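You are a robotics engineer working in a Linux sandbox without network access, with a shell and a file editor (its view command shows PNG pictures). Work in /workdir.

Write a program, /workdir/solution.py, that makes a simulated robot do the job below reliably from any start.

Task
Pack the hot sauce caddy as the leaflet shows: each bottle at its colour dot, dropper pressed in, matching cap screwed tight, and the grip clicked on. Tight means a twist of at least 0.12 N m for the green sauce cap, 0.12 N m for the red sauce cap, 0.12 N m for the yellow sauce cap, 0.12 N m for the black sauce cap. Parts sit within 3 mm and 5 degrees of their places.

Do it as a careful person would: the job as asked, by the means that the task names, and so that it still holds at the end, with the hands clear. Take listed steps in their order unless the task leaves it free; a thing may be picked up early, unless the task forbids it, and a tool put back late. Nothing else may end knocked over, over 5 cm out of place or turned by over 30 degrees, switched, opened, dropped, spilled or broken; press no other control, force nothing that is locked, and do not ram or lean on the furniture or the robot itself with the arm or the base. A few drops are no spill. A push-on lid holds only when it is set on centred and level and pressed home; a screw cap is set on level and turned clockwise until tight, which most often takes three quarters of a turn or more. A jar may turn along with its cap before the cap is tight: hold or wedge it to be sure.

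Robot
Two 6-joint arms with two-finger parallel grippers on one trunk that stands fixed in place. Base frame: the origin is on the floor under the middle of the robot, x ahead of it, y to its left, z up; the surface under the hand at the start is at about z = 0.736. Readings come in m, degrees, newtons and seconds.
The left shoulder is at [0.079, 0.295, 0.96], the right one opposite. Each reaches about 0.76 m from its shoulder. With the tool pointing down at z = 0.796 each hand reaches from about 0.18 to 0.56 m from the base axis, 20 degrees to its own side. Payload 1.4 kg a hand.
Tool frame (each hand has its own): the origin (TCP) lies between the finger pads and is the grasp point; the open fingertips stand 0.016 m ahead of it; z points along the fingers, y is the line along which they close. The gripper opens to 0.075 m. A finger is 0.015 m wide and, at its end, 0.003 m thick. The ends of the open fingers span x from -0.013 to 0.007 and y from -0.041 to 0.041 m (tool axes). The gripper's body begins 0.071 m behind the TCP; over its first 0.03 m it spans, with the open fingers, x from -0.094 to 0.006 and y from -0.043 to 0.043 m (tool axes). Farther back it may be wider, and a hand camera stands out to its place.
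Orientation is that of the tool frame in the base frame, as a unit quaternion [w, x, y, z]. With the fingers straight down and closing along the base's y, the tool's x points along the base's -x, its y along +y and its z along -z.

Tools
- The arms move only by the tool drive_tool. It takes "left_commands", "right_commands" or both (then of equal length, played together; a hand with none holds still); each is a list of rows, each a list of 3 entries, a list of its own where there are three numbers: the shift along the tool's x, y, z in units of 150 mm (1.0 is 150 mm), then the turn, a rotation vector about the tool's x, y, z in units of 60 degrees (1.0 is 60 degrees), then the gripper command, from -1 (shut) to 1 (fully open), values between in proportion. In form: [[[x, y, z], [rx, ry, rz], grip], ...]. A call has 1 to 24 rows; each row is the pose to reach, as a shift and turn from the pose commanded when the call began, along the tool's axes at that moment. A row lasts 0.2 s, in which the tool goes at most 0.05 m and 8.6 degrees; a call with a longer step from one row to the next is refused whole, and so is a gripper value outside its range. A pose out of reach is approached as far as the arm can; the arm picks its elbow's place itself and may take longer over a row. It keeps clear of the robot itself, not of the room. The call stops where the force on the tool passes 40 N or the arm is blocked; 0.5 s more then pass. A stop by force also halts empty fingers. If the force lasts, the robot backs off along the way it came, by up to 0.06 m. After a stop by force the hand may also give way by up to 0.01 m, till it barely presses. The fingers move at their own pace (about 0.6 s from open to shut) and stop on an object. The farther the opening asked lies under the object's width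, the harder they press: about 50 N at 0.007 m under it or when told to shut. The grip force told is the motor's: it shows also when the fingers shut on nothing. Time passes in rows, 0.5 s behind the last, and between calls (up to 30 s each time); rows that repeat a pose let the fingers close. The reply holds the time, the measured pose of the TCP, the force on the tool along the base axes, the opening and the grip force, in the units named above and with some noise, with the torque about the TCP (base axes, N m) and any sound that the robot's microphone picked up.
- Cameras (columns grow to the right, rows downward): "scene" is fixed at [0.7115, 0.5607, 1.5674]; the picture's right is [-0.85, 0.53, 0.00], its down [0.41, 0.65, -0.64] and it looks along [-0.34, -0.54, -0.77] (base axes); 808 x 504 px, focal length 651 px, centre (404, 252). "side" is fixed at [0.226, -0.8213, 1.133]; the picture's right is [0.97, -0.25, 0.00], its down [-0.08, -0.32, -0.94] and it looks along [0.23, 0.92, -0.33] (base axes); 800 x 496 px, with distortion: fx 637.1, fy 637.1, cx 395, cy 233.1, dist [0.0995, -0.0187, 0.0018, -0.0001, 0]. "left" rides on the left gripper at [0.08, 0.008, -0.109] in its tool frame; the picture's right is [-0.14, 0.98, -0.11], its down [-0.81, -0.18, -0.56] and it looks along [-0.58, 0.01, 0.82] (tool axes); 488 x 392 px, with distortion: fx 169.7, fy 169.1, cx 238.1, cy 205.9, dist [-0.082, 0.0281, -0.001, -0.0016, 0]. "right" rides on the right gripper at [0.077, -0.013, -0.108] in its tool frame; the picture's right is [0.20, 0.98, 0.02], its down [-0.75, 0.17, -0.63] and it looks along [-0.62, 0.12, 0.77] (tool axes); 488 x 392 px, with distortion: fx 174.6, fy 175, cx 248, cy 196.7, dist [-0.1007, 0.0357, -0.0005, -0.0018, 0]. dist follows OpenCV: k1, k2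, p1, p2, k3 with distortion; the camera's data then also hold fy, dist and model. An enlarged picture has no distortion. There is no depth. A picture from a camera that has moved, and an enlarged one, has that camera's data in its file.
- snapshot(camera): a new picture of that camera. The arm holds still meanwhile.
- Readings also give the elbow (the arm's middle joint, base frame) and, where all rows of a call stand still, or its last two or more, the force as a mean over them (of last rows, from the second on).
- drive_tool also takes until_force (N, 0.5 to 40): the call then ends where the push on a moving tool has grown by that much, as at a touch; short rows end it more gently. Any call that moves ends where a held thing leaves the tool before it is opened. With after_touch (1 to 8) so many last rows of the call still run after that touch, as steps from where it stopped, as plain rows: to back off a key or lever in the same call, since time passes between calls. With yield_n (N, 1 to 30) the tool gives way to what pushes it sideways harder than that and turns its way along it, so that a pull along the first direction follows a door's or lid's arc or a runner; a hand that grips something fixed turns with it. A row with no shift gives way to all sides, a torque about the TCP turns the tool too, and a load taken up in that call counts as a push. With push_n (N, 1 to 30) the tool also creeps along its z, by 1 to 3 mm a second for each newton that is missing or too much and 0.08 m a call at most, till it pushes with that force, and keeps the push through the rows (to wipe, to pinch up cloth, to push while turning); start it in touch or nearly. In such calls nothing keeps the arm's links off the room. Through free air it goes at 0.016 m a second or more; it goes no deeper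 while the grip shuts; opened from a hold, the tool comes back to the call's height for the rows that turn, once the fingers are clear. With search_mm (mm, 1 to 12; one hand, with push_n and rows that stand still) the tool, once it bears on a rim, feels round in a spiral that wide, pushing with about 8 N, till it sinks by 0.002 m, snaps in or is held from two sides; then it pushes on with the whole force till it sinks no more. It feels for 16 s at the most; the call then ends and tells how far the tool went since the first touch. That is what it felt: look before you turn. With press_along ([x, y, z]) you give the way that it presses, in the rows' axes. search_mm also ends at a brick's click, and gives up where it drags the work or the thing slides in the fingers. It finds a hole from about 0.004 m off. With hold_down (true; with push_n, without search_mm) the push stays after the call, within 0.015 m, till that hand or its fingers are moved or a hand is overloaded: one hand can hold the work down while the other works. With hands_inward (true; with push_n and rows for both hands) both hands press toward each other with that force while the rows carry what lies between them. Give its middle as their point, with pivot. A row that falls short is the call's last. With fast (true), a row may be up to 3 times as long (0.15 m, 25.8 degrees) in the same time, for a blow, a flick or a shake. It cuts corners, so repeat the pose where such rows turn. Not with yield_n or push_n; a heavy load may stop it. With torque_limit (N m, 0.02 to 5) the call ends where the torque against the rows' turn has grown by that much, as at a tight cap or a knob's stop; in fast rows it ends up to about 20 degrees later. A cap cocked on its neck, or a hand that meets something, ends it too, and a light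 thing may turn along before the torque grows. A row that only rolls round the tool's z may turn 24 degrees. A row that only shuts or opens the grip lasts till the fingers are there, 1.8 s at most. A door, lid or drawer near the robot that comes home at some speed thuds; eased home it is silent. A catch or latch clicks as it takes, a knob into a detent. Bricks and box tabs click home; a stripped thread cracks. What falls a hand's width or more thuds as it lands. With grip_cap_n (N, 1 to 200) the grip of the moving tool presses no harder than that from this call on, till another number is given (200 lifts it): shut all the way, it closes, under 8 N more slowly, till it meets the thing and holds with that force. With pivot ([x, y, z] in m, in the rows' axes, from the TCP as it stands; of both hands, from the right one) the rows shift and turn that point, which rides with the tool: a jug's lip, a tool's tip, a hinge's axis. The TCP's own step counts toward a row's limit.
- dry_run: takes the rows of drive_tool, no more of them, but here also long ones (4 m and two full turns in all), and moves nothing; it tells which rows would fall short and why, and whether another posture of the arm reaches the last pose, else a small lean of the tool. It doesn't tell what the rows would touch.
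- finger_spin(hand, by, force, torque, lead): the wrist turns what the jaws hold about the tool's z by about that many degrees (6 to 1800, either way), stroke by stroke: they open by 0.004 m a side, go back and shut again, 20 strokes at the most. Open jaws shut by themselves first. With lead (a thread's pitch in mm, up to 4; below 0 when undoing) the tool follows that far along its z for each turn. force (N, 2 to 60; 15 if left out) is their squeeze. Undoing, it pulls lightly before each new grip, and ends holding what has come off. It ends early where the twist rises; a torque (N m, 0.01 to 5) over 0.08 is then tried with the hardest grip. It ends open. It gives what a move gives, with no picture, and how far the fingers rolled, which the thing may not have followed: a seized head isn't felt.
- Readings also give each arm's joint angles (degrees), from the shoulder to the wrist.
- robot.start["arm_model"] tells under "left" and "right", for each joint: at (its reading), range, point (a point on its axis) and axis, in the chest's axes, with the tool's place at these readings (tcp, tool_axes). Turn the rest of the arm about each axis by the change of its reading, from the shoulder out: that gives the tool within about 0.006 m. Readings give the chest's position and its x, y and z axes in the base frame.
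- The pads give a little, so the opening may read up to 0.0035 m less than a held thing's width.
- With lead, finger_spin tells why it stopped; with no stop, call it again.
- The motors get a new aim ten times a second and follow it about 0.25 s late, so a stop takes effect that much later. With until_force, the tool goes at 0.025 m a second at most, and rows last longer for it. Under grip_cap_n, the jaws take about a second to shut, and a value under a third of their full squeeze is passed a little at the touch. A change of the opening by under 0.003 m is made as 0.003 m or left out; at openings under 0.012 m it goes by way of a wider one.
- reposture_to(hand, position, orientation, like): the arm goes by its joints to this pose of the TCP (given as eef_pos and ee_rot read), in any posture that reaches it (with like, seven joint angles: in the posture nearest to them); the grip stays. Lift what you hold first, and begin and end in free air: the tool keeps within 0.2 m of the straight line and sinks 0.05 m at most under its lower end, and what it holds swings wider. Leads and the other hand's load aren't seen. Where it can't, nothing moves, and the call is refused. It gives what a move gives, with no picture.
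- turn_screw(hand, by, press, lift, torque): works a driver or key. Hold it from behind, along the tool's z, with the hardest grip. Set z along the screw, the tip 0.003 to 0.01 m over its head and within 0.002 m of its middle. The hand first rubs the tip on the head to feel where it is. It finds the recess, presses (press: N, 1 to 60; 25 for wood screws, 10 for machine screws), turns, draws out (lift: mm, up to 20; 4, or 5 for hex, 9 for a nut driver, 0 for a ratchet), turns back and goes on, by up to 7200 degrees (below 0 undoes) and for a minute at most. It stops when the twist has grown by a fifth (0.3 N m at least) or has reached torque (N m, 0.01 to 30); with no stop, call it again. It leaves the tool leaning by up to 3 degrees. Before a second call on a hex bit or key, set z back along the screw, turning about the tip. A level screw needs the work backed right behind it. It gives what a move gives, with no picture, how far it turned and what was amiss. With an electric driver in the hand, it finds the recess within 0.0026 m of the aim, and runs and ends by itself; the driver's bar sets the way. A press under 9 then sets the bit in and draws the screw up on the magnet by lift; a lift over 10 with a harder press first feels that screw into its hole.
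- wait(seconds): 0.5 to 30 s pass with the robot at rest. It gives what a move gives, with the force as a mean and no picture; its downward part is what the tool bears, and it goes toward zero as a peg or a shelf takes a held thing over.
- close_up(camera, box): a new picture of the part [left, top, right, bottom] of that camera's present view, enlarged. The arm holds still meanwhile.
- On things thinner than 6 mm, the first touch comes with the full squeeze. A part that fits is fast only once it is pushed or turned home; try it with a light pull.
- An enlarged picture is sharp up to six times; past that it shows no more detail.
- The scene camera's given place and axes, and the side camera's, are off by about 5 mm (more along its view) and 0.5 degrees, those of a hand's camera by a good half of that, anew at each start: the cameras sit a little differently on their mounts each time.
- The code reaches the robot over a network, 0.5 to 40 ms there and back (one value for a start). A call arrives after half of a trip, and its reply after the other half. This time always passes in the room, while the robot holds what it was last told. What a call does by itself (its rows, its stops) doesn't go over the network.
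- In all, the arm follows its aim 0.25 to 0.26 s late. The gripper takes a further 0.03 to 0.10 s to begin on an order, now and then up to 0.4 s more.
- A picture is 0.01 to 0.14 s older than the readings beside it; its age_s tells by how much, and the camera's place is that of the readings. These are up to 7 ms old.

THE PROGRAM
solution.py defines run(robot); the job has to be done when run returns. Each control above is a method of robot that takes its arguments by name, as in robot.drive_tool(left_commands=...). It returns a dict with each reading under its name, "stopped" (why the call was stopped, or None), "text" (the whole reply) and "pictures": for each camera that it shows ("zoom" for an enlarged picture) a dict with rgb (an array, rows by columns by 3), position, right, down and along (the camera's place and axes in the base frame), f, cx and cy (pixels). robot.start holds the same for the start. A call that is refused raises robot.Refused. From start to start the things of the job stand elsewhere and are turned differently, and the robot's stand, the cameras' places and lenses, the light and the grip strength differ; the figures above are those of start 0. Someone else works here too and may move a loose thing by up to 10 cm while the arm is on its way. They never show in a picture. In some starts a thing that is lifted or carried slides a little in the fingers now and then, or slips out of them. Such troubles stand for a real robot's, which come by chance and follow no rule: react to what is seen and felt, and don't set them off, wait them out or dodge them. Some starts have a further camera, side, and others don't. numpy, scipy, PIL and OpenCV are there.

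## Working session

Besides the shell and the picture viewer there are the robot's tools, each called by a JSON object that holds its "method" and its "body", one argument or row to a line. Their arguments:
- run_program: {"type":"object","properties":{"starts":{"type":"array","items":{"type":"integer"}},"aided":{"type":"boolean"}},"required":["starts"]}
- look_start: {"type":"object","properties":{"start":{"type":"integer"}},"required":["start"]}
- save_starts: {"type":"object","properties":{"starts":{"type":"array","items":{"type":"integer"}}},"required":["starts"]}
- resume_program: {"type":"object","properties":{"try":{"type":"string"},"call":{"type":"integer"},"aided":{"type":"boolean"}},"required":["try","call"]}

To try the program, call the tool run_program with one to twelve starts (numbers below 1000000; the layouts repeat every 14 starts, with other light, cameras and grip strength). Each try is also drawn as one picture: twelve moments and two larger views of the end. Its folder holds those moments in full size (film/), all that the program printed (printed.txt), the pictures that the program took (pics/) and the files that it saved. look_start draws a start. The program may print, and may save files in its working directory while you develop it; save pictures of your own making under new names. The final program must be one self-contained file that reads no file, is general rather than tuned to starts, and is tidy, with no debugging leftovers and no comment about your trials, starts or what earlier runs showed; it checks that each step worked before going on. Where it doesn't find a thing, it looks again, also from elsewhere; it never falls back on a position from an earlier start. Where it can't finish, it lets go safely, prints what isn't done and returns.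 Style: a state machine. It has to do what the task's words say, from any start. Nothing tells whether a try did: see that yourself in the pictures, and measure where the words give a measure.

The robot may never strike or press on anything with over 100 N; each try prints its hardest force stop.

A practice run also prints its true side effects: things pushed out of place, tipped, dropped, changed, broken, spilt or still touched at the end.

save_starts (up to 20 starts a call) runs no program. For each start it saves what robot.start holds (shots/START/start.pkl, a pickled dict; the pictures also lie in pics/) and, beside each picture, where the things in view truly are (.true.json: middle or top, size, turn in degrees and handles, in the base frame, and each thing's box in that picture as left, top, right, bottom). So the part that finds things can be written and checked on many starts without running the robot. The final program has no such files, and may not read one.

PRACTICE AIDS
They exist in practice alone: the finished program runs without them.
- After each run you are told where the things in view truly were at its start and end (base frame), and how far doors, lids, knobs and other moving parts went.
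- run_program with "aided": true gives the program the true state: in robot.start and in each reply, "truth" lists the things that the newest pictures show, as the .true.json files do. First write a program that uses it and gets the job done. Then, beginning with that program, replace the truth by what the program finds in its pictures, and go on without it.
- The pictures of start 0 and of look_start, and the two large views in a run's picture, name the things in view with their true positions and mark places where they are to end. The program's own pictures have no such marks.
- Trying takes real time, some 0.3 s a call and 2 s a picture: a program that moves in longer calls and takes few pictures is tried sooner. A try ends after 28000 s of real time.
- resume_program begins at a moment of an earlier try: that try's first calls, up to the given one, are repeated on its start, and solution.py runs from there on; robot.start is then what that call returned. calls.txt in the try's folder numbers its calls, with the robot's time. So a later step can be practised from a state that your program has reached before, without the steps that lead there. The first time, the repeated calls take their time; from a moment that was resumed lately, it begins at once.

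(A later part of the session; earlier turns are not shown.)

```bash
cd /workdir && cat src/20_vision.py
```

```text
# ---------------------------------------------------------------- estimation

class Frame:
    """An uncertain pose in a parent frame; the estimator holds six errors for it."""

    def __init__(self, estimator, parent=None, T=np.eye(4), sigma=np.zeros(6)):
        self.estimator, self.slots = estimator, estimator.add(self, 6)
        self.place(parent, T, sigma)

    def place(self, parent, T, sigma):
        self.parent, self.T = parent, np.array(T)
        self.estimator.reset(self.slots, sigma)

    def loosen(self, sigma):
        self.estimator.P[self.slots, self.slots] += np.diag(np.square(sigma))

    def local(self):
        x = self.estimator.x[self.slots]
        return pose(to_matrix(x[3:]) @ self.T[:3, :3], self.T[:3, 3] + x[:3]) if x.any() else self.T

    def world(self):
        return self.parent.world() @ self.local() if self.parent else self.local()

    def absorb(self):
        self.T = self.local()

    def twist(self):
        """How the frame moves in the world (about the world's origin) with each error."""
        M = self.parent.twist() if self.parent else np.zeros((6, len(self.estimator.x)))
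        R = self.parent.world()[:3, :3] if self.parent else np.eye(3)
        own = np.kron(np.eye(2), R)
        own[:3, 3:] = cross_matrix(self.world()[:3, 3]) @ R
        M[:, self.slots] += own
        return M


def spread(xy, z, tilt, yaw):
    """A frame's six standard deviations, from mm and degrees."""
    return np.array([xy * MM, xy * MM, z * MM, tilt * DEG, tilt * DEG, yaw * DEG])


class Estimator:
    """A Kalman filter over the errors of all frames and the kit's size.

    x is the estimate being tried; it is drawn toward the kept one, whose covariance is P.
    """

    def __init__(self):
        self.x, self.kept, self.P = np.zeros(1), np.zeros(1), np.array([[0.06 ** 2]])
        self.size, self.members = 1.0, []

    @property
    def scale(self):
        return self.size * np.exp(self.x[0])

    def add(self, member, count):
        self.members.append(member)
        self.restore((np.pad(self.x, (0, count)), np.pad(self.P, (0, count))))
        return slice(len(self.x) - count, len(self.x))

    def reset(self, slots, sigma):
        self.fade(slots, 0, sigma)

    def fade(self, slots, keep, sigma):
        self.P[slots, :] *= keep
        self.P[:, slots] *= keep
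        self.P[slots, slots] += np.diag(np.square(sigma)) * (1 - keep ** 2)

    def solve(self, H, g):
        """One Gauss-Newton step on measurements with information H and pull g."""
        used = np.flatnonzero(np.diag(H) > 1e-6)
        H = H[np.ix_(used, used)]
        damping = inv(np.eye(len(used)) + H @ self.P[np.ix_(used, used)])
        pull = damping @ (g[used] + H @ (self.x - self.kept)[used])
        self.x = self.kept + self.P[:, used] @ pull
        self.surprise, self.gain = pull @ (self.x - self.kept)[used], (damping @ H, used)

    def outcome(self):
        """The state that the last step has led to."""
        gain, used = self.gain
        P = self.P - self.P[:, used] @ gain @ self.P[used]
        return self.x, (P + P.T) / 2

    def state(self):
        return self.kept, self.P

    def restore(self, state):
        self.kept, self.P = state
        self.x = self.kept

    def commit(self):
        for member in self.members:
            member.absorb()
        self.size = self.scale
        self.restore((np.zeros(len(self.x)), self.P))


class Body:
    """A shape in a frame."""

    def __init__(self, shape, frame, offset=np.eye(4)):
        self.shape, self.frame, self.offset = shape, frame, offset

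    @property
    def scale(self):
        return self.frame.estimator.scale if self.shape.scaled else 1.0

    @property
    def pose(self):
        return self.frame.world() @ self.offset

    @property
    def sized(self):
        return self.pose * [self.scale, self.scale, self.scale, 1]

    @property
    def centre(self):
        return apply(self.sized, [self.shape.centre])[0]

    @property
    def radius(self):
        return self.shape.radius * self.scale

    def hides(self, points, eye, grow):
        hidden = np.zeros(len(points), bool)
        sized = self.sized
        centre = apply(sized, [self.shape.centre])[0]
        near = norm(np.cross(unit(points - eye), centre - eye)) < self.radius + 2 * abs(grow)
        if near.any():
            local = apply(inv(sized), np.vstack([points[near], eye]))
            hidden[near] = self.shape.hides(local[:-1], local[-1], grow)
        return hidden


# ---------------------------------------------------------------- pictures

def camera_pose(picture):
    u, _, vt = np.linalg.svd(np.column_stack([picture["right"], picture["down"], picture["along"]]))
    return pose(u @ vt, picture["position"])


class View:
    """A picture without distortion, and the frame of the camera that took it."""

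    BINS = 12

    def __init__(self, picture, frame):
        self.frame, self.rgb, self.f = frame, np.ascontiguousarray(picture["rgb"]), picture["f"]
        self.centre = np.array([picture["cx"], picture["cy"]]) - 0.5
        if picture.get("dist") is not None:
            K = np.array([[self.f, 0, self.centre[0]], [0, self.f, self.centre[1]], [0, 0, 1]])
            lens = K.copy()
            lens[1, 1] = picture["fy"]
            self.rgb = cv2.undistort(self.rgb, lens, np.array(picture["dist"], float), None, K)
        self.size = np.array(self.rgb.shape[1::-1])
        self.tone = cv2.GaussianBlur(22 * np.sqrt(self.rgb.astype(np.float32) + 12), (0, 0), 0.8)
        self._ridges = {}

    def project(self, points, T=None):
        """Pixels and depths of world points."""
        local = apply(inv(self.frame.world() if T is None else T), points)
        depth = np.maximum(local[..., 2], 1e-3)
        return self.f * local[..., :2] / depth[..., None] + self.centre, depth

    def inside(self, pixels, margin=3):
        return ((pixels >= margin) & (pixels < self.size - 1 - margin)).all(-1)

    def on_level(self, pixels, height):
        """Where the rays through pixels reach a height."""
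        T = self.frame.world()
        rays = np.insert((np.asarray(pixels, float) - self.centre) / self.f, 2, 1, axis=-1) @ T[:3, :3].T
        return T[:3, 3] + rays * ((height - T[2, 3]) / np.minimum(rays[..., 2], -1e-3))[..., None]

    def steps(self, pixels, normals, reach):
        """Offsets and strengths of the sharp changes of colour along each normal."""
        k = np.arange(-reach - 4, reach + 5)
        across = np.array([-2.0, 0, 2.0])[:, None, None, None] * (normals[:, ::-1] * [1, -1])[:, None]
        grid = (pixels[:, None] + k[:, None] * normals[:, None] + across).astype(np.float32)
        colours = cv2.remap(self.tone, grid.reshape(-1, len(k), 2), None, cv2.INTER_LINEAR,
                            borderMode=cv2.BORDER_REPLICATE).reshape(3, -1, len(k), 3).mean(0)
        slope = norm(colours[:, 2:] - colours[:, :-2]) / 2
        before, here, after = slope[:, 2:-4], slope[:, 3:-3], slope[:, 4:-2]
        strength = here - np.minimum(slope[:, :-6], slope[:, 6:])
        strength[(here < before) | (here <= after)] = 0
        fraction = (after - before) / np.maximum(2 * (2 * here - before - after), 1e-6)
        return k[4:-4] + np.clip(fraction, -0.5, 0.5), strength

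    def ridges(self, shrink):
        """For each direction, how much every pixel of a shrunken picture is an edge across it."""
        if shrink not in self._ridges:
            small = cv2.resize(self.tone, None, fx=1 / shrink, fy=1 / shrink, interpolation=cv2.INTER_AREA)
            gx, gy = (cv2.Scharr(small, cv2.CV_32F, *d) / 32 for d in ((1, 0), (0, 1)))
            xx, yy, xy = (np.einsum("ijk,ijk->ij", a, b) for a, b in ((gx, gx), (gy, gy), (gx, gy)))
            power = np.hypot(xx - yy, 2 * xy) + 1e-6
            maps = []
            for a in np.arange(self.BINS) * 2 * np.pi / self.BINS:
                agreement = ((xx - yy) * np.float32(np.cos(a)) + 2 * xy * np.float32(np.sin(a))) / power
                response = np.clip(3 * agreement - 1.8, 0, 1) * power / (power + 40)
                maps.append(cv2.GaussianBlur(response, (0, 0), 0.7) - cv2.blur(response, (13, 13)) * 0.7)
            self._ridges[shrink] = np.pad(maps, ((0, 0), (1, 1), (1, 1)))
        return self._ridges[shrink]

    def edge_score(self, pixels, normals, shifts, shrink):
        """The mean edge response of an outline under each shift, in shrunken pixels."""
        maps = self.ridges(shrink)
        bins = np.round(heading(normals) / np.pi * self.BINS).astype(int) % self.BINS
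        cells = np.round((pixels + 0.5) / shrink + 0.5).astype(np.int32)
        x = np.clip(cells[:, 0] + shifts[:, :1], 0, maps.shape[2] - 1)
        y = np.clip(cells[:, 1] + shifts[:, 1:], 0, maps.shape[1] - 1)
        return maps[bins, y, x].mean(1)


class Trace:
    """The edges of one body that one view should show, and the changes of colour near them."""

    def __init__(self, view, body, blockers=(), margin=3):
        self.view, self.body = view, body
        eye, sized = view.frame.world()[:3, 3], body.sized
        local_eye = apply(inv(sized), [eye])[0]
        points, tangents = body.shape.edges(local_eye)
        ids = np.flatnonzero(~body.shape.hides(points, local_eye, -0.12 * MM))
        whole = max(len(ids), 1)
        world = apply(sized, points)
        pixels, depth = view.project(world)
        run = view.project(world + 1e-4 * tangents @ sized[:3, :3].T)[0] - pixels
        self.length = norm(run) * depth / (1e-4 * view.f)
        ids = ids[view.inside(pixels[ids], margin) & (depth[ids] > 0.02) & (self.length[ids] > 0.15)]
        for other in blockers:
            if other is not body and len(ids):
                ids = ids[~other.hides(world[ids] + 3 * MM * unit(eye - world[ids]), eye, 0.7 * MM)]
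        self.ids, self.share = ids, len(ids) / whole
        self.points, self.pixels, self.depth = points[ids], pixels[ids], depth[ids]
        self.normals = unit(run[ids, ::-1] * [1, -1])

    def search(self, reach):
        self.offsets, strength = self.view.steps(self.pixels, self.normals, reach)
        self.quality = np.where(strength > 1.2, strength / (np.abs(strength) + 7), 0)

    def motion(self):
        """How the estimator's errors move (six rows) and grow (one row) the body before the camera."""
        M = np.pad(self.body.frame.twist() - self.view.frame.twist(), ((0, 1), (0, 0)))
        M[6, 0] = self.body.shape.scaled
        return M

    def flow(self):
        """The points' pixels and depths now, and how the pixels change with each row of the motion."""
        T, sized = self.view.frame.world(), self.body.sized
        world = apply(sized, self.points)
        pixels, depth = self.view.project(world, T)
        pull = self.view.f * T[:3, :2].T - (pixels - self.view.centre)[:, :, None] * T[:3, 2]
        pull /= depth[:, None, None]
        growth = pull @ (world - sized[:3, 3])[:, :, None]
        return pixels, depth, np.concatenate([pull, np.cross(world[:, None], pull), growth], -1)

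    def equations(self, width):
        """Information and pull of the likeliest edges; merit tells how much of the outline is borne out."""
        pixels, depth, flow = self.flow()
        gaps = self.offsets - ((pixels - self.pixels) * self.normals).sum(1)[:, None]
        likelihood = self.quality * np.exp(-0.5 * (gaps / width) ** 2)
        best = np.arange(len(gaps)), likelihood.argmax(1)
        self.merit = np.mean(np.minimum(likelihood[best] / 0.35, 1)) - 0.12 * (1 - self.share)
        weight = likelihood[best] / (0.5 ** 2 + (0.35 * MM * self.view.f / depth) ** 2) * min(1, 60 / len(gaps))
        J, M = np.einsum("ij,ijk->ik", self.normals, flow), self.motion()
        return M.T @ (J.T * weight @ J) @ M, M.T @ (J.T @ (weight * gaps[best]))

    def guesses(self, count=3):
        """The likeliest errors of the estimate, found by sliding the outline, and their coarseness in pixels."""
        estimator, M = self.body.frame.estimator, self.motion()
        values, vectors = np.linalg.eigh(M @ estimator.P @ M.T)
        roots, vectors = np.sqrt(values[values > 1e-13]), vectors[:, values > 1e-13]
        few = slice(None, None, len(self.ids) // 130 + 1)
        pixels, normals, flow = self.pixels[few], self.normals[few], self.flow()[2][few] @ (vectors * roots)
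        drift = flow.mean(0)
        undo = np.linalg.pinv(drift)
        in_place = np.eye(len(roots)) - undo @ drift
        warp = np.sqrt(np.mean(np.sum((np.einsum("ij,ijk->ik", normals, flow) @ in_place) ** 2, 1)))
        reach, extent = 3.5 * norm(drift), norm(np.ptp(pixels, axis=0))
        if reach.max() < 3 and warp < 1:
            return []
        shrink = max(1, round(min(max(reach.max() / 22, warp / 2.5, extent / 160), extent / 30)))
        xs, ys = (np.arange(-n, n + 1) for n in np.minimum(reach / shrink + 1, 45).astype(int))
        shifts = np.stack(np.meshgrid(xs, ys), -1).reshape(-1, 2).astype(np.int32)
        distance = np.sum(shifts @ inv(drift @ drift.T / shrink ** 2 + 0.3 * np.eye(2)) * shifts, 1)
        shifts, distance = shifts[distance < 14], distance[distance < 14]
        draws = int(np.clip(14 * (warp / shrink) ** 2, 1, 70))
        samples = np.random.default_rng(0).normal(size=(draws, len(roots))) @ in_place
        samples[0] = 0
        scores = np.array([self.view.edge_score(pixels + flow @ z, normals, shifts, shrink)
                           - 0.002 * (z @ z + distance) for z in samples])
        best, found = scores.max(0), []
        top, undo = best.max(), drift.T @ inv(drift @ drift.T + 0.1 * shrink ** 2 * np.eye(2))
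        while len(found) < count and best.max() >= min(0.65 * top, top):
            k = best.argmax()
            z = samples[scores[:, k].argmax()] + undo @ shifts[k] * shrink
            found.append((estimator.kept + estimator.P @ M.T @ (vectors / roots) @ z, shrink))
            best[norm(shifts - shifts[k]) < 3] = -9
        return found


class Camera:
    """One of the robot's cameras, and the frame that tells where it truly is."""

    def __init__(self, robot, name, frame):
        self.robot, self.name, self.frame = robot, name, frame
        picture = robot.start["pictures"][name]
        self.size = np.array(picture["rgb"].shape[1::-1])
        self.f, self.centre = picture["f"], np.array([picture["cx"], picture["cy"]])
        self.bulge = picture["dist"][:2] if picture.get("dist") is not None else (0, 0)

    def box_around(self, points, pad=0.0):
        """The part of the camera's view that holds the points, or None."""
        local = apply(inv(self.frame.world()), points)
        local = local[local[:, 2] > 0.3 * norm(local)]
        if not len(local):
            return None
        flat = local[:, :2] / local[:, 2:]
        r2 = np.minimum(np.sum(flat ** 2, 1), 3)[:, None]
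        pixels = self.f * flat * (1 + self.bulge[0] * r2 + self.bulge[1] * r2 ** 2) + self.centre
        per_metre = self.f / local[:, 2].mean()
        low = np.clip(pixels.min(0) - pad * per_metre, 0, self.size)
        high = np.clip(pixels.max(0) + pad * per_metre, 0, self.size)
        if (high - low).min() < 6:
            return None
        span = self.size * np.clip(((high - low) / self.size).max(), max(1 / 6, per_metre / 4500), 1)
        low = np.clip((low + high - span) / 2, 0, self.size - span)
        return [int(v) for v in (*low, *(low + span))]

    def shoot(self, box):
        return View(self.robot.close_up(camera=self.name, box=box)["pictures"]["zoom"], self.frame)
```

```bash
cd /workdir && cat src/30_kit.py src/40_arm.py
```

```text
# ---------------------------------------------------------------- the kit (mm at its nominal size)

COLOURS = ("green", "red", "yellow", "black")
CELLS = ((-1, -1), (1, -1), (-1, 1), (1, 1))
FLOOR, RIM, DOT_X, DOT_Y = 7.0, 54.6, 30.5, 27.5
MOUTH, HEAD_TOP, BOARD_TOP = 138.0, 176.0, 10.0


def mirrored(half):
    return half + [(-x, z) for x, z in half[::-1]]


def caddy_shape():
    x, y, inner_x, inner_y, groove, half_slot = 66, 60, 58.1, 52.1, 3.9, 3.4
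    shape = Shape(5).plate(mirrored([(x, 0), (x, RIM)]), 2 * y).solid(corners((-x, x), (-y, y), (0, FLOOR)))
    for u in (-1, 1):
        shape.solid(corners((u * x, u * (inner_x + groove)), (-y, y), (0, RIM)))
        shape.solid(corners((-x, x), (u * y, u * (inner_y + groove)), (0, RIM)))
    wall = [(inner_x + groove, 0), (inner_x + groove, half_slot), (inner_x, half_slot), (inner_x, inner_y),
            (half_slot, inner_y), (half_slot, inner_y + groove), (0, inner_y + groove)]
    for cell in CELLS:
        m = np.array([*cell, 1])
        shape.solid(m * corners((inner_x, x), (half_slot, y), (0, RIM)))
        shape.solid(m * corners((half_slot, x), (inner_y, y), (0, RIM)))
        for z in (FLOOR, RIM):
            shape.line(*[m * (*p, z) for p in wall])
        for p in wall[2:5]:
            shape.line(m * (*p, FLOOR), m * (*p, RIM))
        shape.ring(11.9, m * (DOT_X, DOT_Y, FLOOR + 0.1))
        shape.ring(8.8, m * (34, y + 0.1, 35), rot(0, np.pi / 2))
    return shape


def low_divider_shape():
    faces = (-2.95, 2.95)
    shape = Shape(3).plate(mirrored([(55.3, 0), (55.3, 45.6), (3.7, 45.6), (3.7, 22)]), 5.9)
    for u in (-1, 1):
        shape.solid(corners((u * 55.3, u * 3.7), faces, (0, 45.6)))
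    return shape.solid(corners((-55.3, 55.3), faces, (0, 22)))


def tall_divider_shape():
    faces = (-2.95, 2.95)
    outline = [(3.6, 23.8), (3.6, 0), (61.3, 0), (61.3, 49.7), (24.8, 150), (24.8, HEAD_TOP)]
    shape = Shape(4).plate(mirrored(outline), 5.9)
    for u in (-1, 1):
        shape.solid(corners((u * 61.3, u * 3.6), faces, (0, 49.7)))
    shape.solid([(x, y, z) for x, z in mirrored([(61.3, 23.8)] + outline[3:5]) for y in faces])
    return shape.solid(corners((-24.8, 24.8), faces, (49.7, HEAD_TOP)))


def grip_shape():
    return Shape(3).block(83.6, 21.6, 23.4)


def bottle_shape():
    shape = Shape(3).lathe([(21, 0), (21.8, 5), (21.8, 17.7)]).lathe([(22.2, 17.7), (22.2, 58.3)])
    shape.lathe([(21.8, 58.3), (21.8, 73), (19.8, 84), (12.5, 104)]).lathe([(12.5, 104), (10.6, 114.2)])
    shape.lathe([(10.5, 118), (10.5, MOUTH)], outlined=False)
    return shape.rings((21.1, 1), (22.2, 17.7), (22.2, 51.7), (22.2, 58.3), (10.6, 114.2))


def cap_shape():
    profile = [(13.9, 0), (13.9, 27.8), (12.15, 29.9)]
    return Shape(1.5).lathe(profile).rings(*profile)


def dropper_shape():
    shape = Shape(1.2).lathe([(5.4, 0), (6.9, 2.5), (6.9, 5.8)]).lathe([(10.2, 5.8), (10.2, 8.8)])
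    shape.lathe([(6.4, 8.8), (6.4, 16), (4.9, 17.5)])
    return shape.rings((10.2, 5.8), (10.2, 8.8), (6.4, 16), (1.4, 17.5))


def board_shape():
    return Shape(8).block(220, 287, BOARD_TOP)


def parts_board_shape():
    shape = Shape(8).block(270, 208, BOARD_TOP)
    for x in (32, 100):
        shape.solid(corners((x - 11.5, x + 11.5), (-43, 43), (0, BOARD_TOP + 18)))
    for y in (-75, -25, 25, 75):
        shape.ring(10, (-102, y, BOARD_TOP + 8))
    return shape


# ---------------------------------------------------------------- the hand (mm, tool axes)

def finger_shape(u):
    """One finger, from its inner face outward."""
    m = np.array([1, u, 1])
    tip, middle = corners((7, -6), (0, 3), (16,)), corners((7.5, -33), (0, 7), (-12,))
    root = corners((9, -62), (0, 20), (-40,))
    shape = Shape(2, scaled=False).solid(m * np.vstack([tip, middle])).solid(m * np.vstack([middle, root]))
    return shape.solid(m * corners((9, -93), (0, 26), (-39, -68)))


def fingers_outline(gap):
    """The edges of the fingers that their own camera sees against the room."""
    shape = Shape(2, scaled=False).solid(corners((8, -94), (-45, 45), (-62, -90)))
    for edge in ([(7.1, 2, 11.2), (7.6, 6.35, -14.9), (9.5, 18.9, -47.7)],
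                 [(4, 0.2, 15.6), (-6.05, -0.2, 14.15), (-29.1, 0.4, -12.3)]):
        for u in (-1, 1):
            shape.line(*[(x, u * (y + gap / 2), z) for x, y, z in edge])
    return shape


def palm_shape():
    shape = Shape(3, scaled=False).solid(corners((7, -94), (-44, 44), (-64, -89)))
    shape.solid(np.vstack([30 * circle(12) + (-44, 0, z) for z in (-85, -215)]))
    return shape.solid(corners((-65, -90), (-16, 16), (-85, -116)))


def wrist_shape():
    """The motors behind the hand, which don't roll with it; about the axis of the roll."""
    shape = Shape(3, scaled=False).solid(corners((-32, 32), (-34, 34), (-205, -275)))
    return shape.solid(np.vstack([33 * circle(12)[:, ::-1] + (x, 0, z) for x in (-25, -88) for z in (-177, -187)]))


def camera_shape(mount):
    """The hand camera on its stalk."""
    box = corners((-13, 13), (-13, 13), (-4, -28)) @ mount[:3, :3].T + mount[:3, 3] / MM
    section = corners((0,), (-8, 8), (-8, 8))
    stalk = np.vstack([section + box.mean(0), section + (-40, 0, box.mean(0)[2])])
    return Shape(3, scaled=False).solid(box).solid(stalk)


# ---------------------------------------------------------------- how each kind of part rests and is held

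DOWN = np.diag([-1.0, 1.0, -1.0])
PAD = np.array([0.5, 0, 10]) * MM
FINGERTIP = np.array([(7.1, 0, 11.2), (4, 0, 15.6), (0, 0, 16), (-6, 0, 14.2)])
SLANTS = np.array([-30, -20, -10, 0, 10, 20, 30, 38, 45, 52]) * DEG


class Grasp:
    """The fingertips' place on a part (mm), the tool's slant about the closing axis, and the width held."""

    def __init__(self, point, slant, width, turn=0.0, cost=0.0):
        self.point, self.slant, self.width = np.array(point) * MM, slant, width * MM
        self.R, self.cost = rot(2, turn) @ DOWN @ rot(1, -slant), cost

    def tool(self, scale):
        return pose(self.R, self.point * scale - self.R @ PAD)


def from_above(x, y, lowest, width, turn=0.0, cost=0.0, slants=SLANTS):
    """Grasps whose fingertips reach down to a given height on the part."""
    return [Grasp((x, y, lowest + ((FINGERTIP - PAD / MM) @ [np.sin(s), 0, np.cos(s)]).max()), s, width, turn,
                  cost + 1.2 * (s - 0.15) ** 2) for s in slants]


def from_aside(z, width, depth, turn=0.0, cost=2.0):
    """Grasps across a part's axis, for one that doesn't stand upright."""
    return [Grasp(rot(2, turn) @ [depth * np.sin(s), 0, z], s, width, turn, cost)
            for s in np.arange(-180, 180, 10) * DEG]


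def lying(tilt, axis=1):
    return rot(axis, tilt * DEG)


class Kind:
    """A shape with its symmetric turns about z, the ways it can be held and the ways it can rest."""

    def __init__(self, name, shape, turns, weight=0.0, grasps=(), rests=()):
        self.name, self.shape, self.weight, self.grasps = name, shape, weight, grasps
        self.round, self.turns = turns > 2, pose(rot(2, np.arange(turns) * 2 * np.pi / turns))
        self.cloud, self.height = shape.cloud(12 * MM), shape.vertices[:, 2].max()
        self.rests = [np.eye(3), *rests]

    def resting(self, R, scale):
        """The pose, turned by R, whose middle is over the origin and whose lowest point is level with it."""
        p = -R @ self.shape.centre
        p[2] = -(self.shape.vertices @ R[2]).min()
        return pose(R, p * scale)


CADDY = Kind("caddy", caddy_shape(), 2, 2.6,
             [g for x in (-40, -20, 20, 40) for g in from_above(x, 56, 24, 7.9, 0, abs(x) / 100)
              + from_above(x, -56, 24, 7.9, 0, abs(x) / 100)
              + from_above(62, x * 0.85, 24, 7.9, np.pi / 2, abs(x) / 100)
              + from_above(-62, x * 0.85, 24, 7.9, np.pi / 2, abs(x) / 100)])
LOW_DIVIDER = Kind("low divider", low_divider_shape(), 2, 0.2,
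                   [g for x in (-44, -30, -17, 17, 30, 44) for g in from_above(x, 0, 23, 5.9, 0, abs(abs(x) - 17) / 40)],
                   [lying(90, 0)])
TALL_DIVIDER = Kind("tall divider", tall_divider_shape(), 2, 0.7,
                    from_above(0, 0, 140, 5.9) + from_above(0, 0, 152, 49.6, np.pi / 2, 0.6)
                    + from_aside(163, 49.6, -4, np.pi / 2), [lying(90, 0)])
GRIP = Kind("grip", grip_shape(), 2, 0.3, from_above(0, 0, 5, 21.6) + from_aside(12, 21.6, 0), [lying(90, 0)])
BOTTLE = Kind("bottle", bottle_shape(), 24, 2.2,
              from_above(0, 0, 118, 22.4, slants=np.r_[SLANTS, 60 * DEG, 68 * DEG]) + from_aside(66, 42.7, 6),
              [lying(91)])
NECK_GRASPS = [Grasp((2 * np.sign(s), 0, 109), s * DEG, 23.2) for s in (-84, -76, -68, -60, -52, 76, 84)]
CAP_GRASPS = from_above(0, 0, 15, 27.8, slants=np.array([0, 7, 14, 21, 28, 36, 44]) * DEG)
CAP = Kind("cap", cap_shape(), 24, 0.05, from_above(0, 0, 12, 27.8) + from_aside(17, 27.8, 1), [lying(90), lying(180)])
DROPPER = Kind("dropper", dropper_shape(), 24, 0.02,
               from_above(0, 0, 8.6, 12.8) + from_aside(7.3, 20.4, -1), [lying(50), lying(122), lying(180)])
BOARD = Kind("board", board_shape(), 2)
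PARTS_BOARD = Kind("parts board", parts_board_shape(), 1)


class Part(Body):
    """A thing on the table, in a hand or in its place."""

    def __init__(self, kind, frame, colour=None):
        super().__init__(kind.shape, frame)
        self.kind, self.colour, self.found = kind, colour, False

    def __str__(self):
        return f"{self.colour} {self.kind.name}" if self.colour else self.kind.name


# ---------------------------------------------------------------- arms

WIDEST = 0.075


class Trouble(Exception):
    """A step went wrong and has to be taken up afresh."""


class Arm:
    """One arm: its kinematics, the errors of its readings, and how it is driven.

    The arm is also the frame of its tool. Its errors are six joint offsets, a shift, the sag of
    four joints under gravity, and six small joint errors that fade as the arm moves on.
    """

    LOW = np.array([-147, -87, 17, -87.7, 3, -117.5]) * DEG
    HIGH = np.array([172, 117, 174, 87.7, 177, 117.5]) * DEG
    SPARE = np.array([1, 2, 12, 1.2, 1.5, 1.5]) * DEG
    STIFFNESS = np.array([80, 80, 80, 11, 10, 10])
    FRICTION = np.array([0.37, 1.12, 0.84, 0.62, 0.5, 0.5]) * DEG
    BACKLASH = np.array([0.135, 0.04, 0.01, 0.03, 0.07, 0.05]) * DEG
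    JITTER = np.array([0.05, 0.05, 0.05, 0.08, 0.1, 0.08]) * DEG
    SCATTER = np.array([0.11, 0.16, 0.22, 0.17, 0.11, 0.11]) * DEG
    HAND = np.array([0.044, 0, 0.1662])

    def __init__(self, station, side):
        self.station, self.side, self.estimator = station, side, station.estimator
        self.sign = -1 if side == "left" else 1
        self.base = np.array([0.06, -0.3 * self.sign, 0.96])
        self.slots = self.estimator.add(self, 19)
        self.errors = np.r_[np.zeros(9), np.array([1, 0.5, 3.3, 10]) * DEG, np.zeros(6)]
        self.estimator.reset(self.slots, np.r_[np.array([0.5, 0.6, 0.5, 2.8, 1.8, 1.8]) * DEG, [5 * MM] * 3,
                                               np.array([0.6, 1, 2.5, 15]) * DEG, self.JITTER])
        home = self.joints_for(pose(DOWN, (0.33, -0.18 * self.sign, 0.9)))
        self.slide = -self.jacobian(home)[:3] @ self.bending(home) * (np.arange(19) < 13)
        self.slide[:, 6:9] = np.eye(3)

        start = station.robot.start
        mount = inv(self.pose_in(start)) @ camera_pose(start["pictures"][side])
        self.mount = Frame(self.estimator, self, mount, spread(3.2, 4.5, 0.3, 0.3))
        self.fingers = [Body(finger_shape(u), self) for u in (-1, 1)]
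        self.palm, self.stalk, self.wrist = (Body(s, self) for s in (palm_shape(), camera_shape(mount), wrist_shape()))
        fine, coarse = (self.fingers[1].shape.cloud(spacing * MM) for spacing in (5, 13))
        self.finger_points = np.vstack([fine[fine[:, 2] > -0.02], coarse[coarse[:, 2] <= -0.02]])
        self.palm_points = np.vstack([body.shape.cloud(18 * MM) for body in (self.palm, self.stalk)])
        self.wrist_points = self.wrist.shape.cloud(24 * MM)

        self.held, self.opening, self.lost_aim = None, WIDEST, True
        self.push, self.sense, self.extra = np.zeros(6), np.zeros(6), np.zeros((2, 6))
        self.aim = self.q = self.joints_for(self.pose_in(start))
        self.read(start)

    # kinematics as the motors read them

    def forward(self, q):
        R = rot(2, self.sign * q[..., 0])
        p = self.base + R @ [0.02, 0, 0]
        for joint, link in ((1, [0, 0, 0.264]), (2, [-0.06, 0, 0.245]), (3, [0, 0, 0.074])):
            R = R @ rot(1, q[..., joint])
            p = p + R @ link
        R = R @ rot(0, self.sign * (q[..., 4] - np.pi / 2)) @ rot(2, self.sign * q[..., 5])
        return pose(R, p + R @ self.HAND)

    def joints_for(self, T):
        wrist = T[..., :3, 3] - T[..., :3, :3] @ self.HAND - self.base
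        turn = heading(wrist)
        M = rot(2, -turn) @ T[..., :3, :3]
        pitch = np.arctan2(M[..., 0, 2], M[..., 2, 2]) % (2 * np.pi)
        out, up = norm(wrist[..., :2]) - 0.02 - 0.074 * np.sin(pitch), wrist[..., 2] - 0.074 * np.cos(pitch)
        upper, fore = 0.264, np.hypot(0.06, 0.245)
        bend = np.arccos(np.clip((out ** 2 + up ** 2 - upper ** 2 - fore ** 2) / (2 * upper * fore), -1, 1))
        shoulder = np.arctan2(out, up) - np.arctan2(fore * np.sin(bend), upper + fore * np.cos(bend))
        elbow = bend + np.arctan2(0.06, 0.245)
        yaw, roll = -np.arcsin(np.clip(M[..., 1, 2], -1, 1)), np.arctan2(M[..., 1, 0], M[..., 1, 1])
        return np.stack([self.sign * turn, shoulder, elbow, pitch - shoulder - elbow,
                         self.sign * yaw + np.pi / 2, self.sign * roll], -1)

    def jacobian(self, q):
        T, moved = self.forward(q), self.forward(q + 1e-6 * np.eye(6))
        return np.hstack([moved[:, :3, 3] - T[:3, 3], to_rotvec(moved[:, :3, :3] @ T[:3, :3].T)]).T / 1e-6

    def levers(self, q, middle=(-0.04, 0, -0.14)):
        """The lever about each joint of the hand's weight, or of another that rides on the tool."""
        heights = self.forward(q[..., None, :] + 1e-6 * np.eye(7, 6))[..., 2, :] @ [*middle, 1]
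        return (heights[..., 6:] - heights[..., :6]) / 1e-6

    def slack(self, q):
        """How far the joints are from their nearest limit."""
        return (np.minimum(q - self.LOW, self.HIGH - q) - self.SPARE).min(-1)

    @staticmethod
    def sweep(a, b):
        """About how far the hand's farthest point travels between two sets of joints."""
        step = b - a
        return norm(np.r_[step * [0.45, 0.3, 0.25, 0.05, 0.2, 0.12], 0.2 * step[1:4].sum()])

    # the true pose

    def bending(self, q):
        return np.hstack([np.eye(6), np.zeros((6, 3)), np.diag(self.levers(q))[:, 1:5], np.eye(6)])

    def world(self):
        errors = self.errors + self.estimator.x[self.slots]
        if not np.array_equal(errors, self._errors):
            T = self.forward(self.q + self.bent @ errors - self.BACKLASH * self.sense)
            self._errors, self._world = errors, shifted(T, self.slide @ errors)
        return self._world

    def twist(self):
        M = np.zeros((6, len(self.estimator.x)))
        M[:, self.slots] = self._twist
        return M

    def absorb(self):
        self.errors = self.errors + self.estimator.x[self.slots]

    def offsets(self, q):
        """True joint angles less their readings."""
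        return self.errors[:6] + self.errors[13:] + self.levers(q) * np.pad(self.errors[9:13], 1)

    def rough_solve(self, T):
        """The joint readings that put the tool truly at each pose, but for the backlash."""
        q = self.joints_for(shifted(T, -self.slide @ self.errors))
        return q - self.offsets(q)

    def solve(self, T):
        q = self.rough_solve(T)
        step = q + self.BACKLASH * self.sense - self.q
        return q + self.BACKLASH * np.where(np.abs(step) > 0.02 * DEG, np.sign(step), self.sense)

    def predict(self, q):
        """About where the tool truly is at joint readings."""
        return shifted(self.forward(q + self.offsets(q)), self.slide @ self.errors)

    def exerting(self, q, force, at):
        """The lead of the joints' aim that exerts a force at a point."""
        return self.jacobian(q).T @ np.r_[force, np.cross(at - self.predict(q)[:3, 3], force)] / self.STIFFNESS

    def unrolled(self, q):
        """The wrist's frame in the tool's axes."""
        return pose(rot(2, -self.sign * q[..., 5]), -self.HAND * [1, 0, 0])

    def hand_at(self, q, opening):
        """The bodies of the hand as they would stand at joint readings."""
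        table = self.station.table
        tool = inv(table.world()) @ self.predict(q)
        offsets = [pose(p=(0, -opening / 2, 0)), pose(p=(0, opening / 2, 0)), np.eye(4), np.eye(4), self.unrolled(q)]
        return [Body(body.shape, table, tool @ offset)
                for body, offset in zip([*self.fingers, self.palm, self.stalk, self.wrist], offsets)]

    def hand_cloud(self, q, opening):
        """Points on the hand at joint readings."""
        finger, tool = self.finger_points + [0, opening / 2, 0], self.predict(q)
        return np.concatenate([apply(tool, np.vstack([finger, finger * [1, -1, 1], self.palm_points])),
                               apply(tool @ self.unrolled(q), self.wrist_points)], -2)

    def cloud(self, q):
        """Points on the hand as it is now, and on what it holds, at joint readings."""
        if not self.held:
            return self.hand_cloud(q, max(self.opening, self.gap))
        load = apply(self.predict(q) @ inv(self.world()) @ self.held.sized, self.held.kind.cloud)
        return np.concatenate([self.hand_cloud(q, self.gap), load], -2)

    # readings and commands

    def pose_in(self, reply):
        R = Rotation.from_quat(np.roll(reply[self.side + "_ee_rot"], -1)).as_matrix()
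        return pose(R, reply[self.side + "_eef_pos"])

    def read(self, reply):
        q, T = np.delete(reply[self.side + "_joint angles"], 2) * DEG, self.pose_in(reply)
        F = shifted(self.forward(q), reply["chest position"] - self.base * UP)
        weights = np.repeat([1 / 1.4e-4, 1 / 0.002], 3)
        J = self.jacobian(q)
        miss = np.r_[T[:3, 3] - F[:3, 3], to_rotvec(T[:3, :3] @ F[:3, :3].T)]
        q += np.linalg.solve(J.T * weights ** 2 @ J + np.eye(6) / (0.1 * DEG) ** 2, J.T @ (weights ** 2 * miss))
        keep = np.exp(-np.abs(q - self.q).sum() / (60 * DEG))
        self.errors[13:] *= keep
        self.estimator.fade(slice(self.slots.start + 13, self.slots.stop), keep, self.JITTER)
        self.sense = np.clip(self.sense + (q - self.q) / self.BACKLASH, -1, 1)
        self.q, self.bent, self._errors = q, self.bending(q), None
        J[:3] += cross_matrix(T[:3, 3]) @ J[3:]
        self._twist = J @ self.bent + np.pad(self.slide, ((0, 3), (0, 0)))
        self.gap = reply[self.side + "_finger_gap"]
        self.torque = np.array(reply[self.side + "_ft_torque"])
        self.force = np.array(reply.get(self.side + "_mean force") or reply[self.side + "_force"])
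        self.wrist.offset = self.unrolled(q)
        for u, finger in zip((-1, 1), self.fingers):
            finger.offset = pose(p=(0, u * (self.gap + MM) / 2, 0))

    def send(self, aims, **options):
        """Plays rows of joint aims."""
        aims = np.clip(aims, self.LOW, self.HIGH)
        grip = float(np.clip(2 * self.opening / WIDEST - 1, -1, 1))
        rows = []
        for a, b in zip([self.aim, *aims], aims):
            step = inv(self.forward(a)) @ self.forward(b)
            count = int(max(norm(step[:3, 3]) / 0.045, norm(to_rotvec(step[:3, :3])) / (7.7 * DEG))) + 1
            rows += list(np.linspace(a, b, count + 1)[1:])
        for first in range(0, len(rows), 24):
            chunk = np.array(rows[first:first + 24])
            commands = [[(T[:3, 3] / 0.15).tolist(), (to_rotvec(T[:3, :3]) / (60 * DEG)).tolist(), grip]
                        for T in inv(self.forward(self.aim)) @ self.forward(chunk)]
            reply = self.station.call("drive_tool", **{self.side + "_commands": commands}, **options)
            self.aim = chunk[-1]
            if reply["stopped"]:
                self.aim, self.lost_aim = self.q, True
                raise Trouble(f"the {self.side} arm was stopped: {reply['stopped']}")

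    def regain_aim(self):
        """After a stop the commanded pose is unknown; an absolute move makes it known again."""
        self.aim = np.clip(self.q, self.LOW + DEG, self.HIGH - DEG)
        T = self.forward(self.aim)
        self.station.call("reposture_to", hand=self.side, position=T[:3, 3].tolist(),
                          orientation=np.roll(Rotation.from_matrix(T[:3, :3]).as_quat(), 1).tolist(),
                          like=np.insert(self.aim / DEG, 2, 0).tolist())
        self.lost_aim = False

    def lead(self, q, sense):
        """How far the aim has to lie ahead of joints that slide in the given sense, or stand."""
        width = self.FRICTION.copy()
        width[1] *= np.clip(self.levers(q)[1] / 0.35, 0.5, 1.6)
        lead = sense * width + (self.extra[0] * (1 - sense) + self.extra[1] * (1 + sense)) / 2
        if self.held:
            middle = apply(self.held.frame.T, [self.held.shape.centre * self.held.scale])[0]
            lead -= self.held.kind.weight * self.held.scale ** 3 * self.levers(q, middle) / self.STIFFNESS
        return lead

    def follow(self, path, push=np.zeros(6), shy=0.0, rest=2, free=False):
        """Takes the joints along a path, leading each by its friction; push is a further lead that presses.

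        After a move through free air, the leads are corrected by where the joints have stopped.
        """
        aims, start, anchor, sense = [], self.q, self.q, np.zeros(6)
        for q, ahead in zip(path, [*path[1:], path[-1]]):
            moving = np.abs(ahead - anchor) > 0.02 * DEG
            sense, anchor = np.where(moving, np.sign(ahead - anchor), sense), np.where(moving, ahead, anchor)
            aims.append(q + self.lead(q, sense) - shy * sense * self.SCATTER)
        pushes = np.linspace(self.push, push, len(aims) + 1)[1:] if np.ndim(push) == 1 else np.array(push)
        self.push = pushes[-1]
        self.send([*(aims + pushes), *[aims[-1] + self.push] * rest])
        if free:
            miss = np.clip(self.aim - self.q - self.lead(self.q, sense), -3 * self.SCATTER, 3 * self.SCATTER)
            stuck = np.abs(self.q - start) < 0.03 * DEG
            miss[stuck] = (sense * np.maximum(sense * miss, 1.2 * self.SCATTER))[stuck]
            self.extra = np.clip(self.extra + 0.4 * miss * [sense < 0, sense > 0], -0.9 * DEG, 0.9 * DEG)

    def settle(self, T, tolerance, points=0.02 * circle(4), lenient=UP * 0.5, tries=12):
        """Moves as few joints as will do until points that ride on the tool are where pose T puts them.

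        The longer the vector lenient, the less a miss along it counts. Gives the miss that is left.
        """
        weights = np.eye(3) - np.outer(lenient, lenient)
        for attempt in range(tries + 1):
            here = apply(self.world(), points)
            miss = (apply(T, points) - here) @ weights
            worst = norm(miss).max()
            trail = [*trail, worst / MM] if attempt else [worst / MM]  # DEV
            if worst < tolerance or attempt == tries:
                debug("  settle", np.array(trail)) if attempt else 0  # DEV
                return worst
            if worst > 3 * MM:
                self.follow(np.linspace(self.q, self.solve(T), 4)[1:], rest=1, free=True)
                continue
            J = self.jacobian(self.q).T[:, None]
            A = ((J[..., :3] + np.cross(J[..., 3:], here - self.world()[:3, 3])) @ weights).reshape(6, -1).T
            options = [(np.inf, (0,) * 6)]
            for used in list(itertools.product((0, 1), repeat=6))[1:]:
                B = A * used
                step = np.linalg.solve(B.T @ B + 0.03 ** 2 * np.eye(6), B.T @ miss.ravel())
                if self.slack(self.q + step) > min(self.slack(self.q), -0.3 * DEG) - 1e-6:
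                    left = np.sum((B @ step - miss.ravel()) ** 2) + 0.1 * np.sum((B * self.SCATTER) ** 2)
                    options.append((left, tuple(step)))
            step = np.array(min(options)[1])
            step += self.BACKLASH * (np.sign(step) - self.sense) * (step != 0)
            self.follow([self.q + step], shy=0.4, rest=1, free=True)
```

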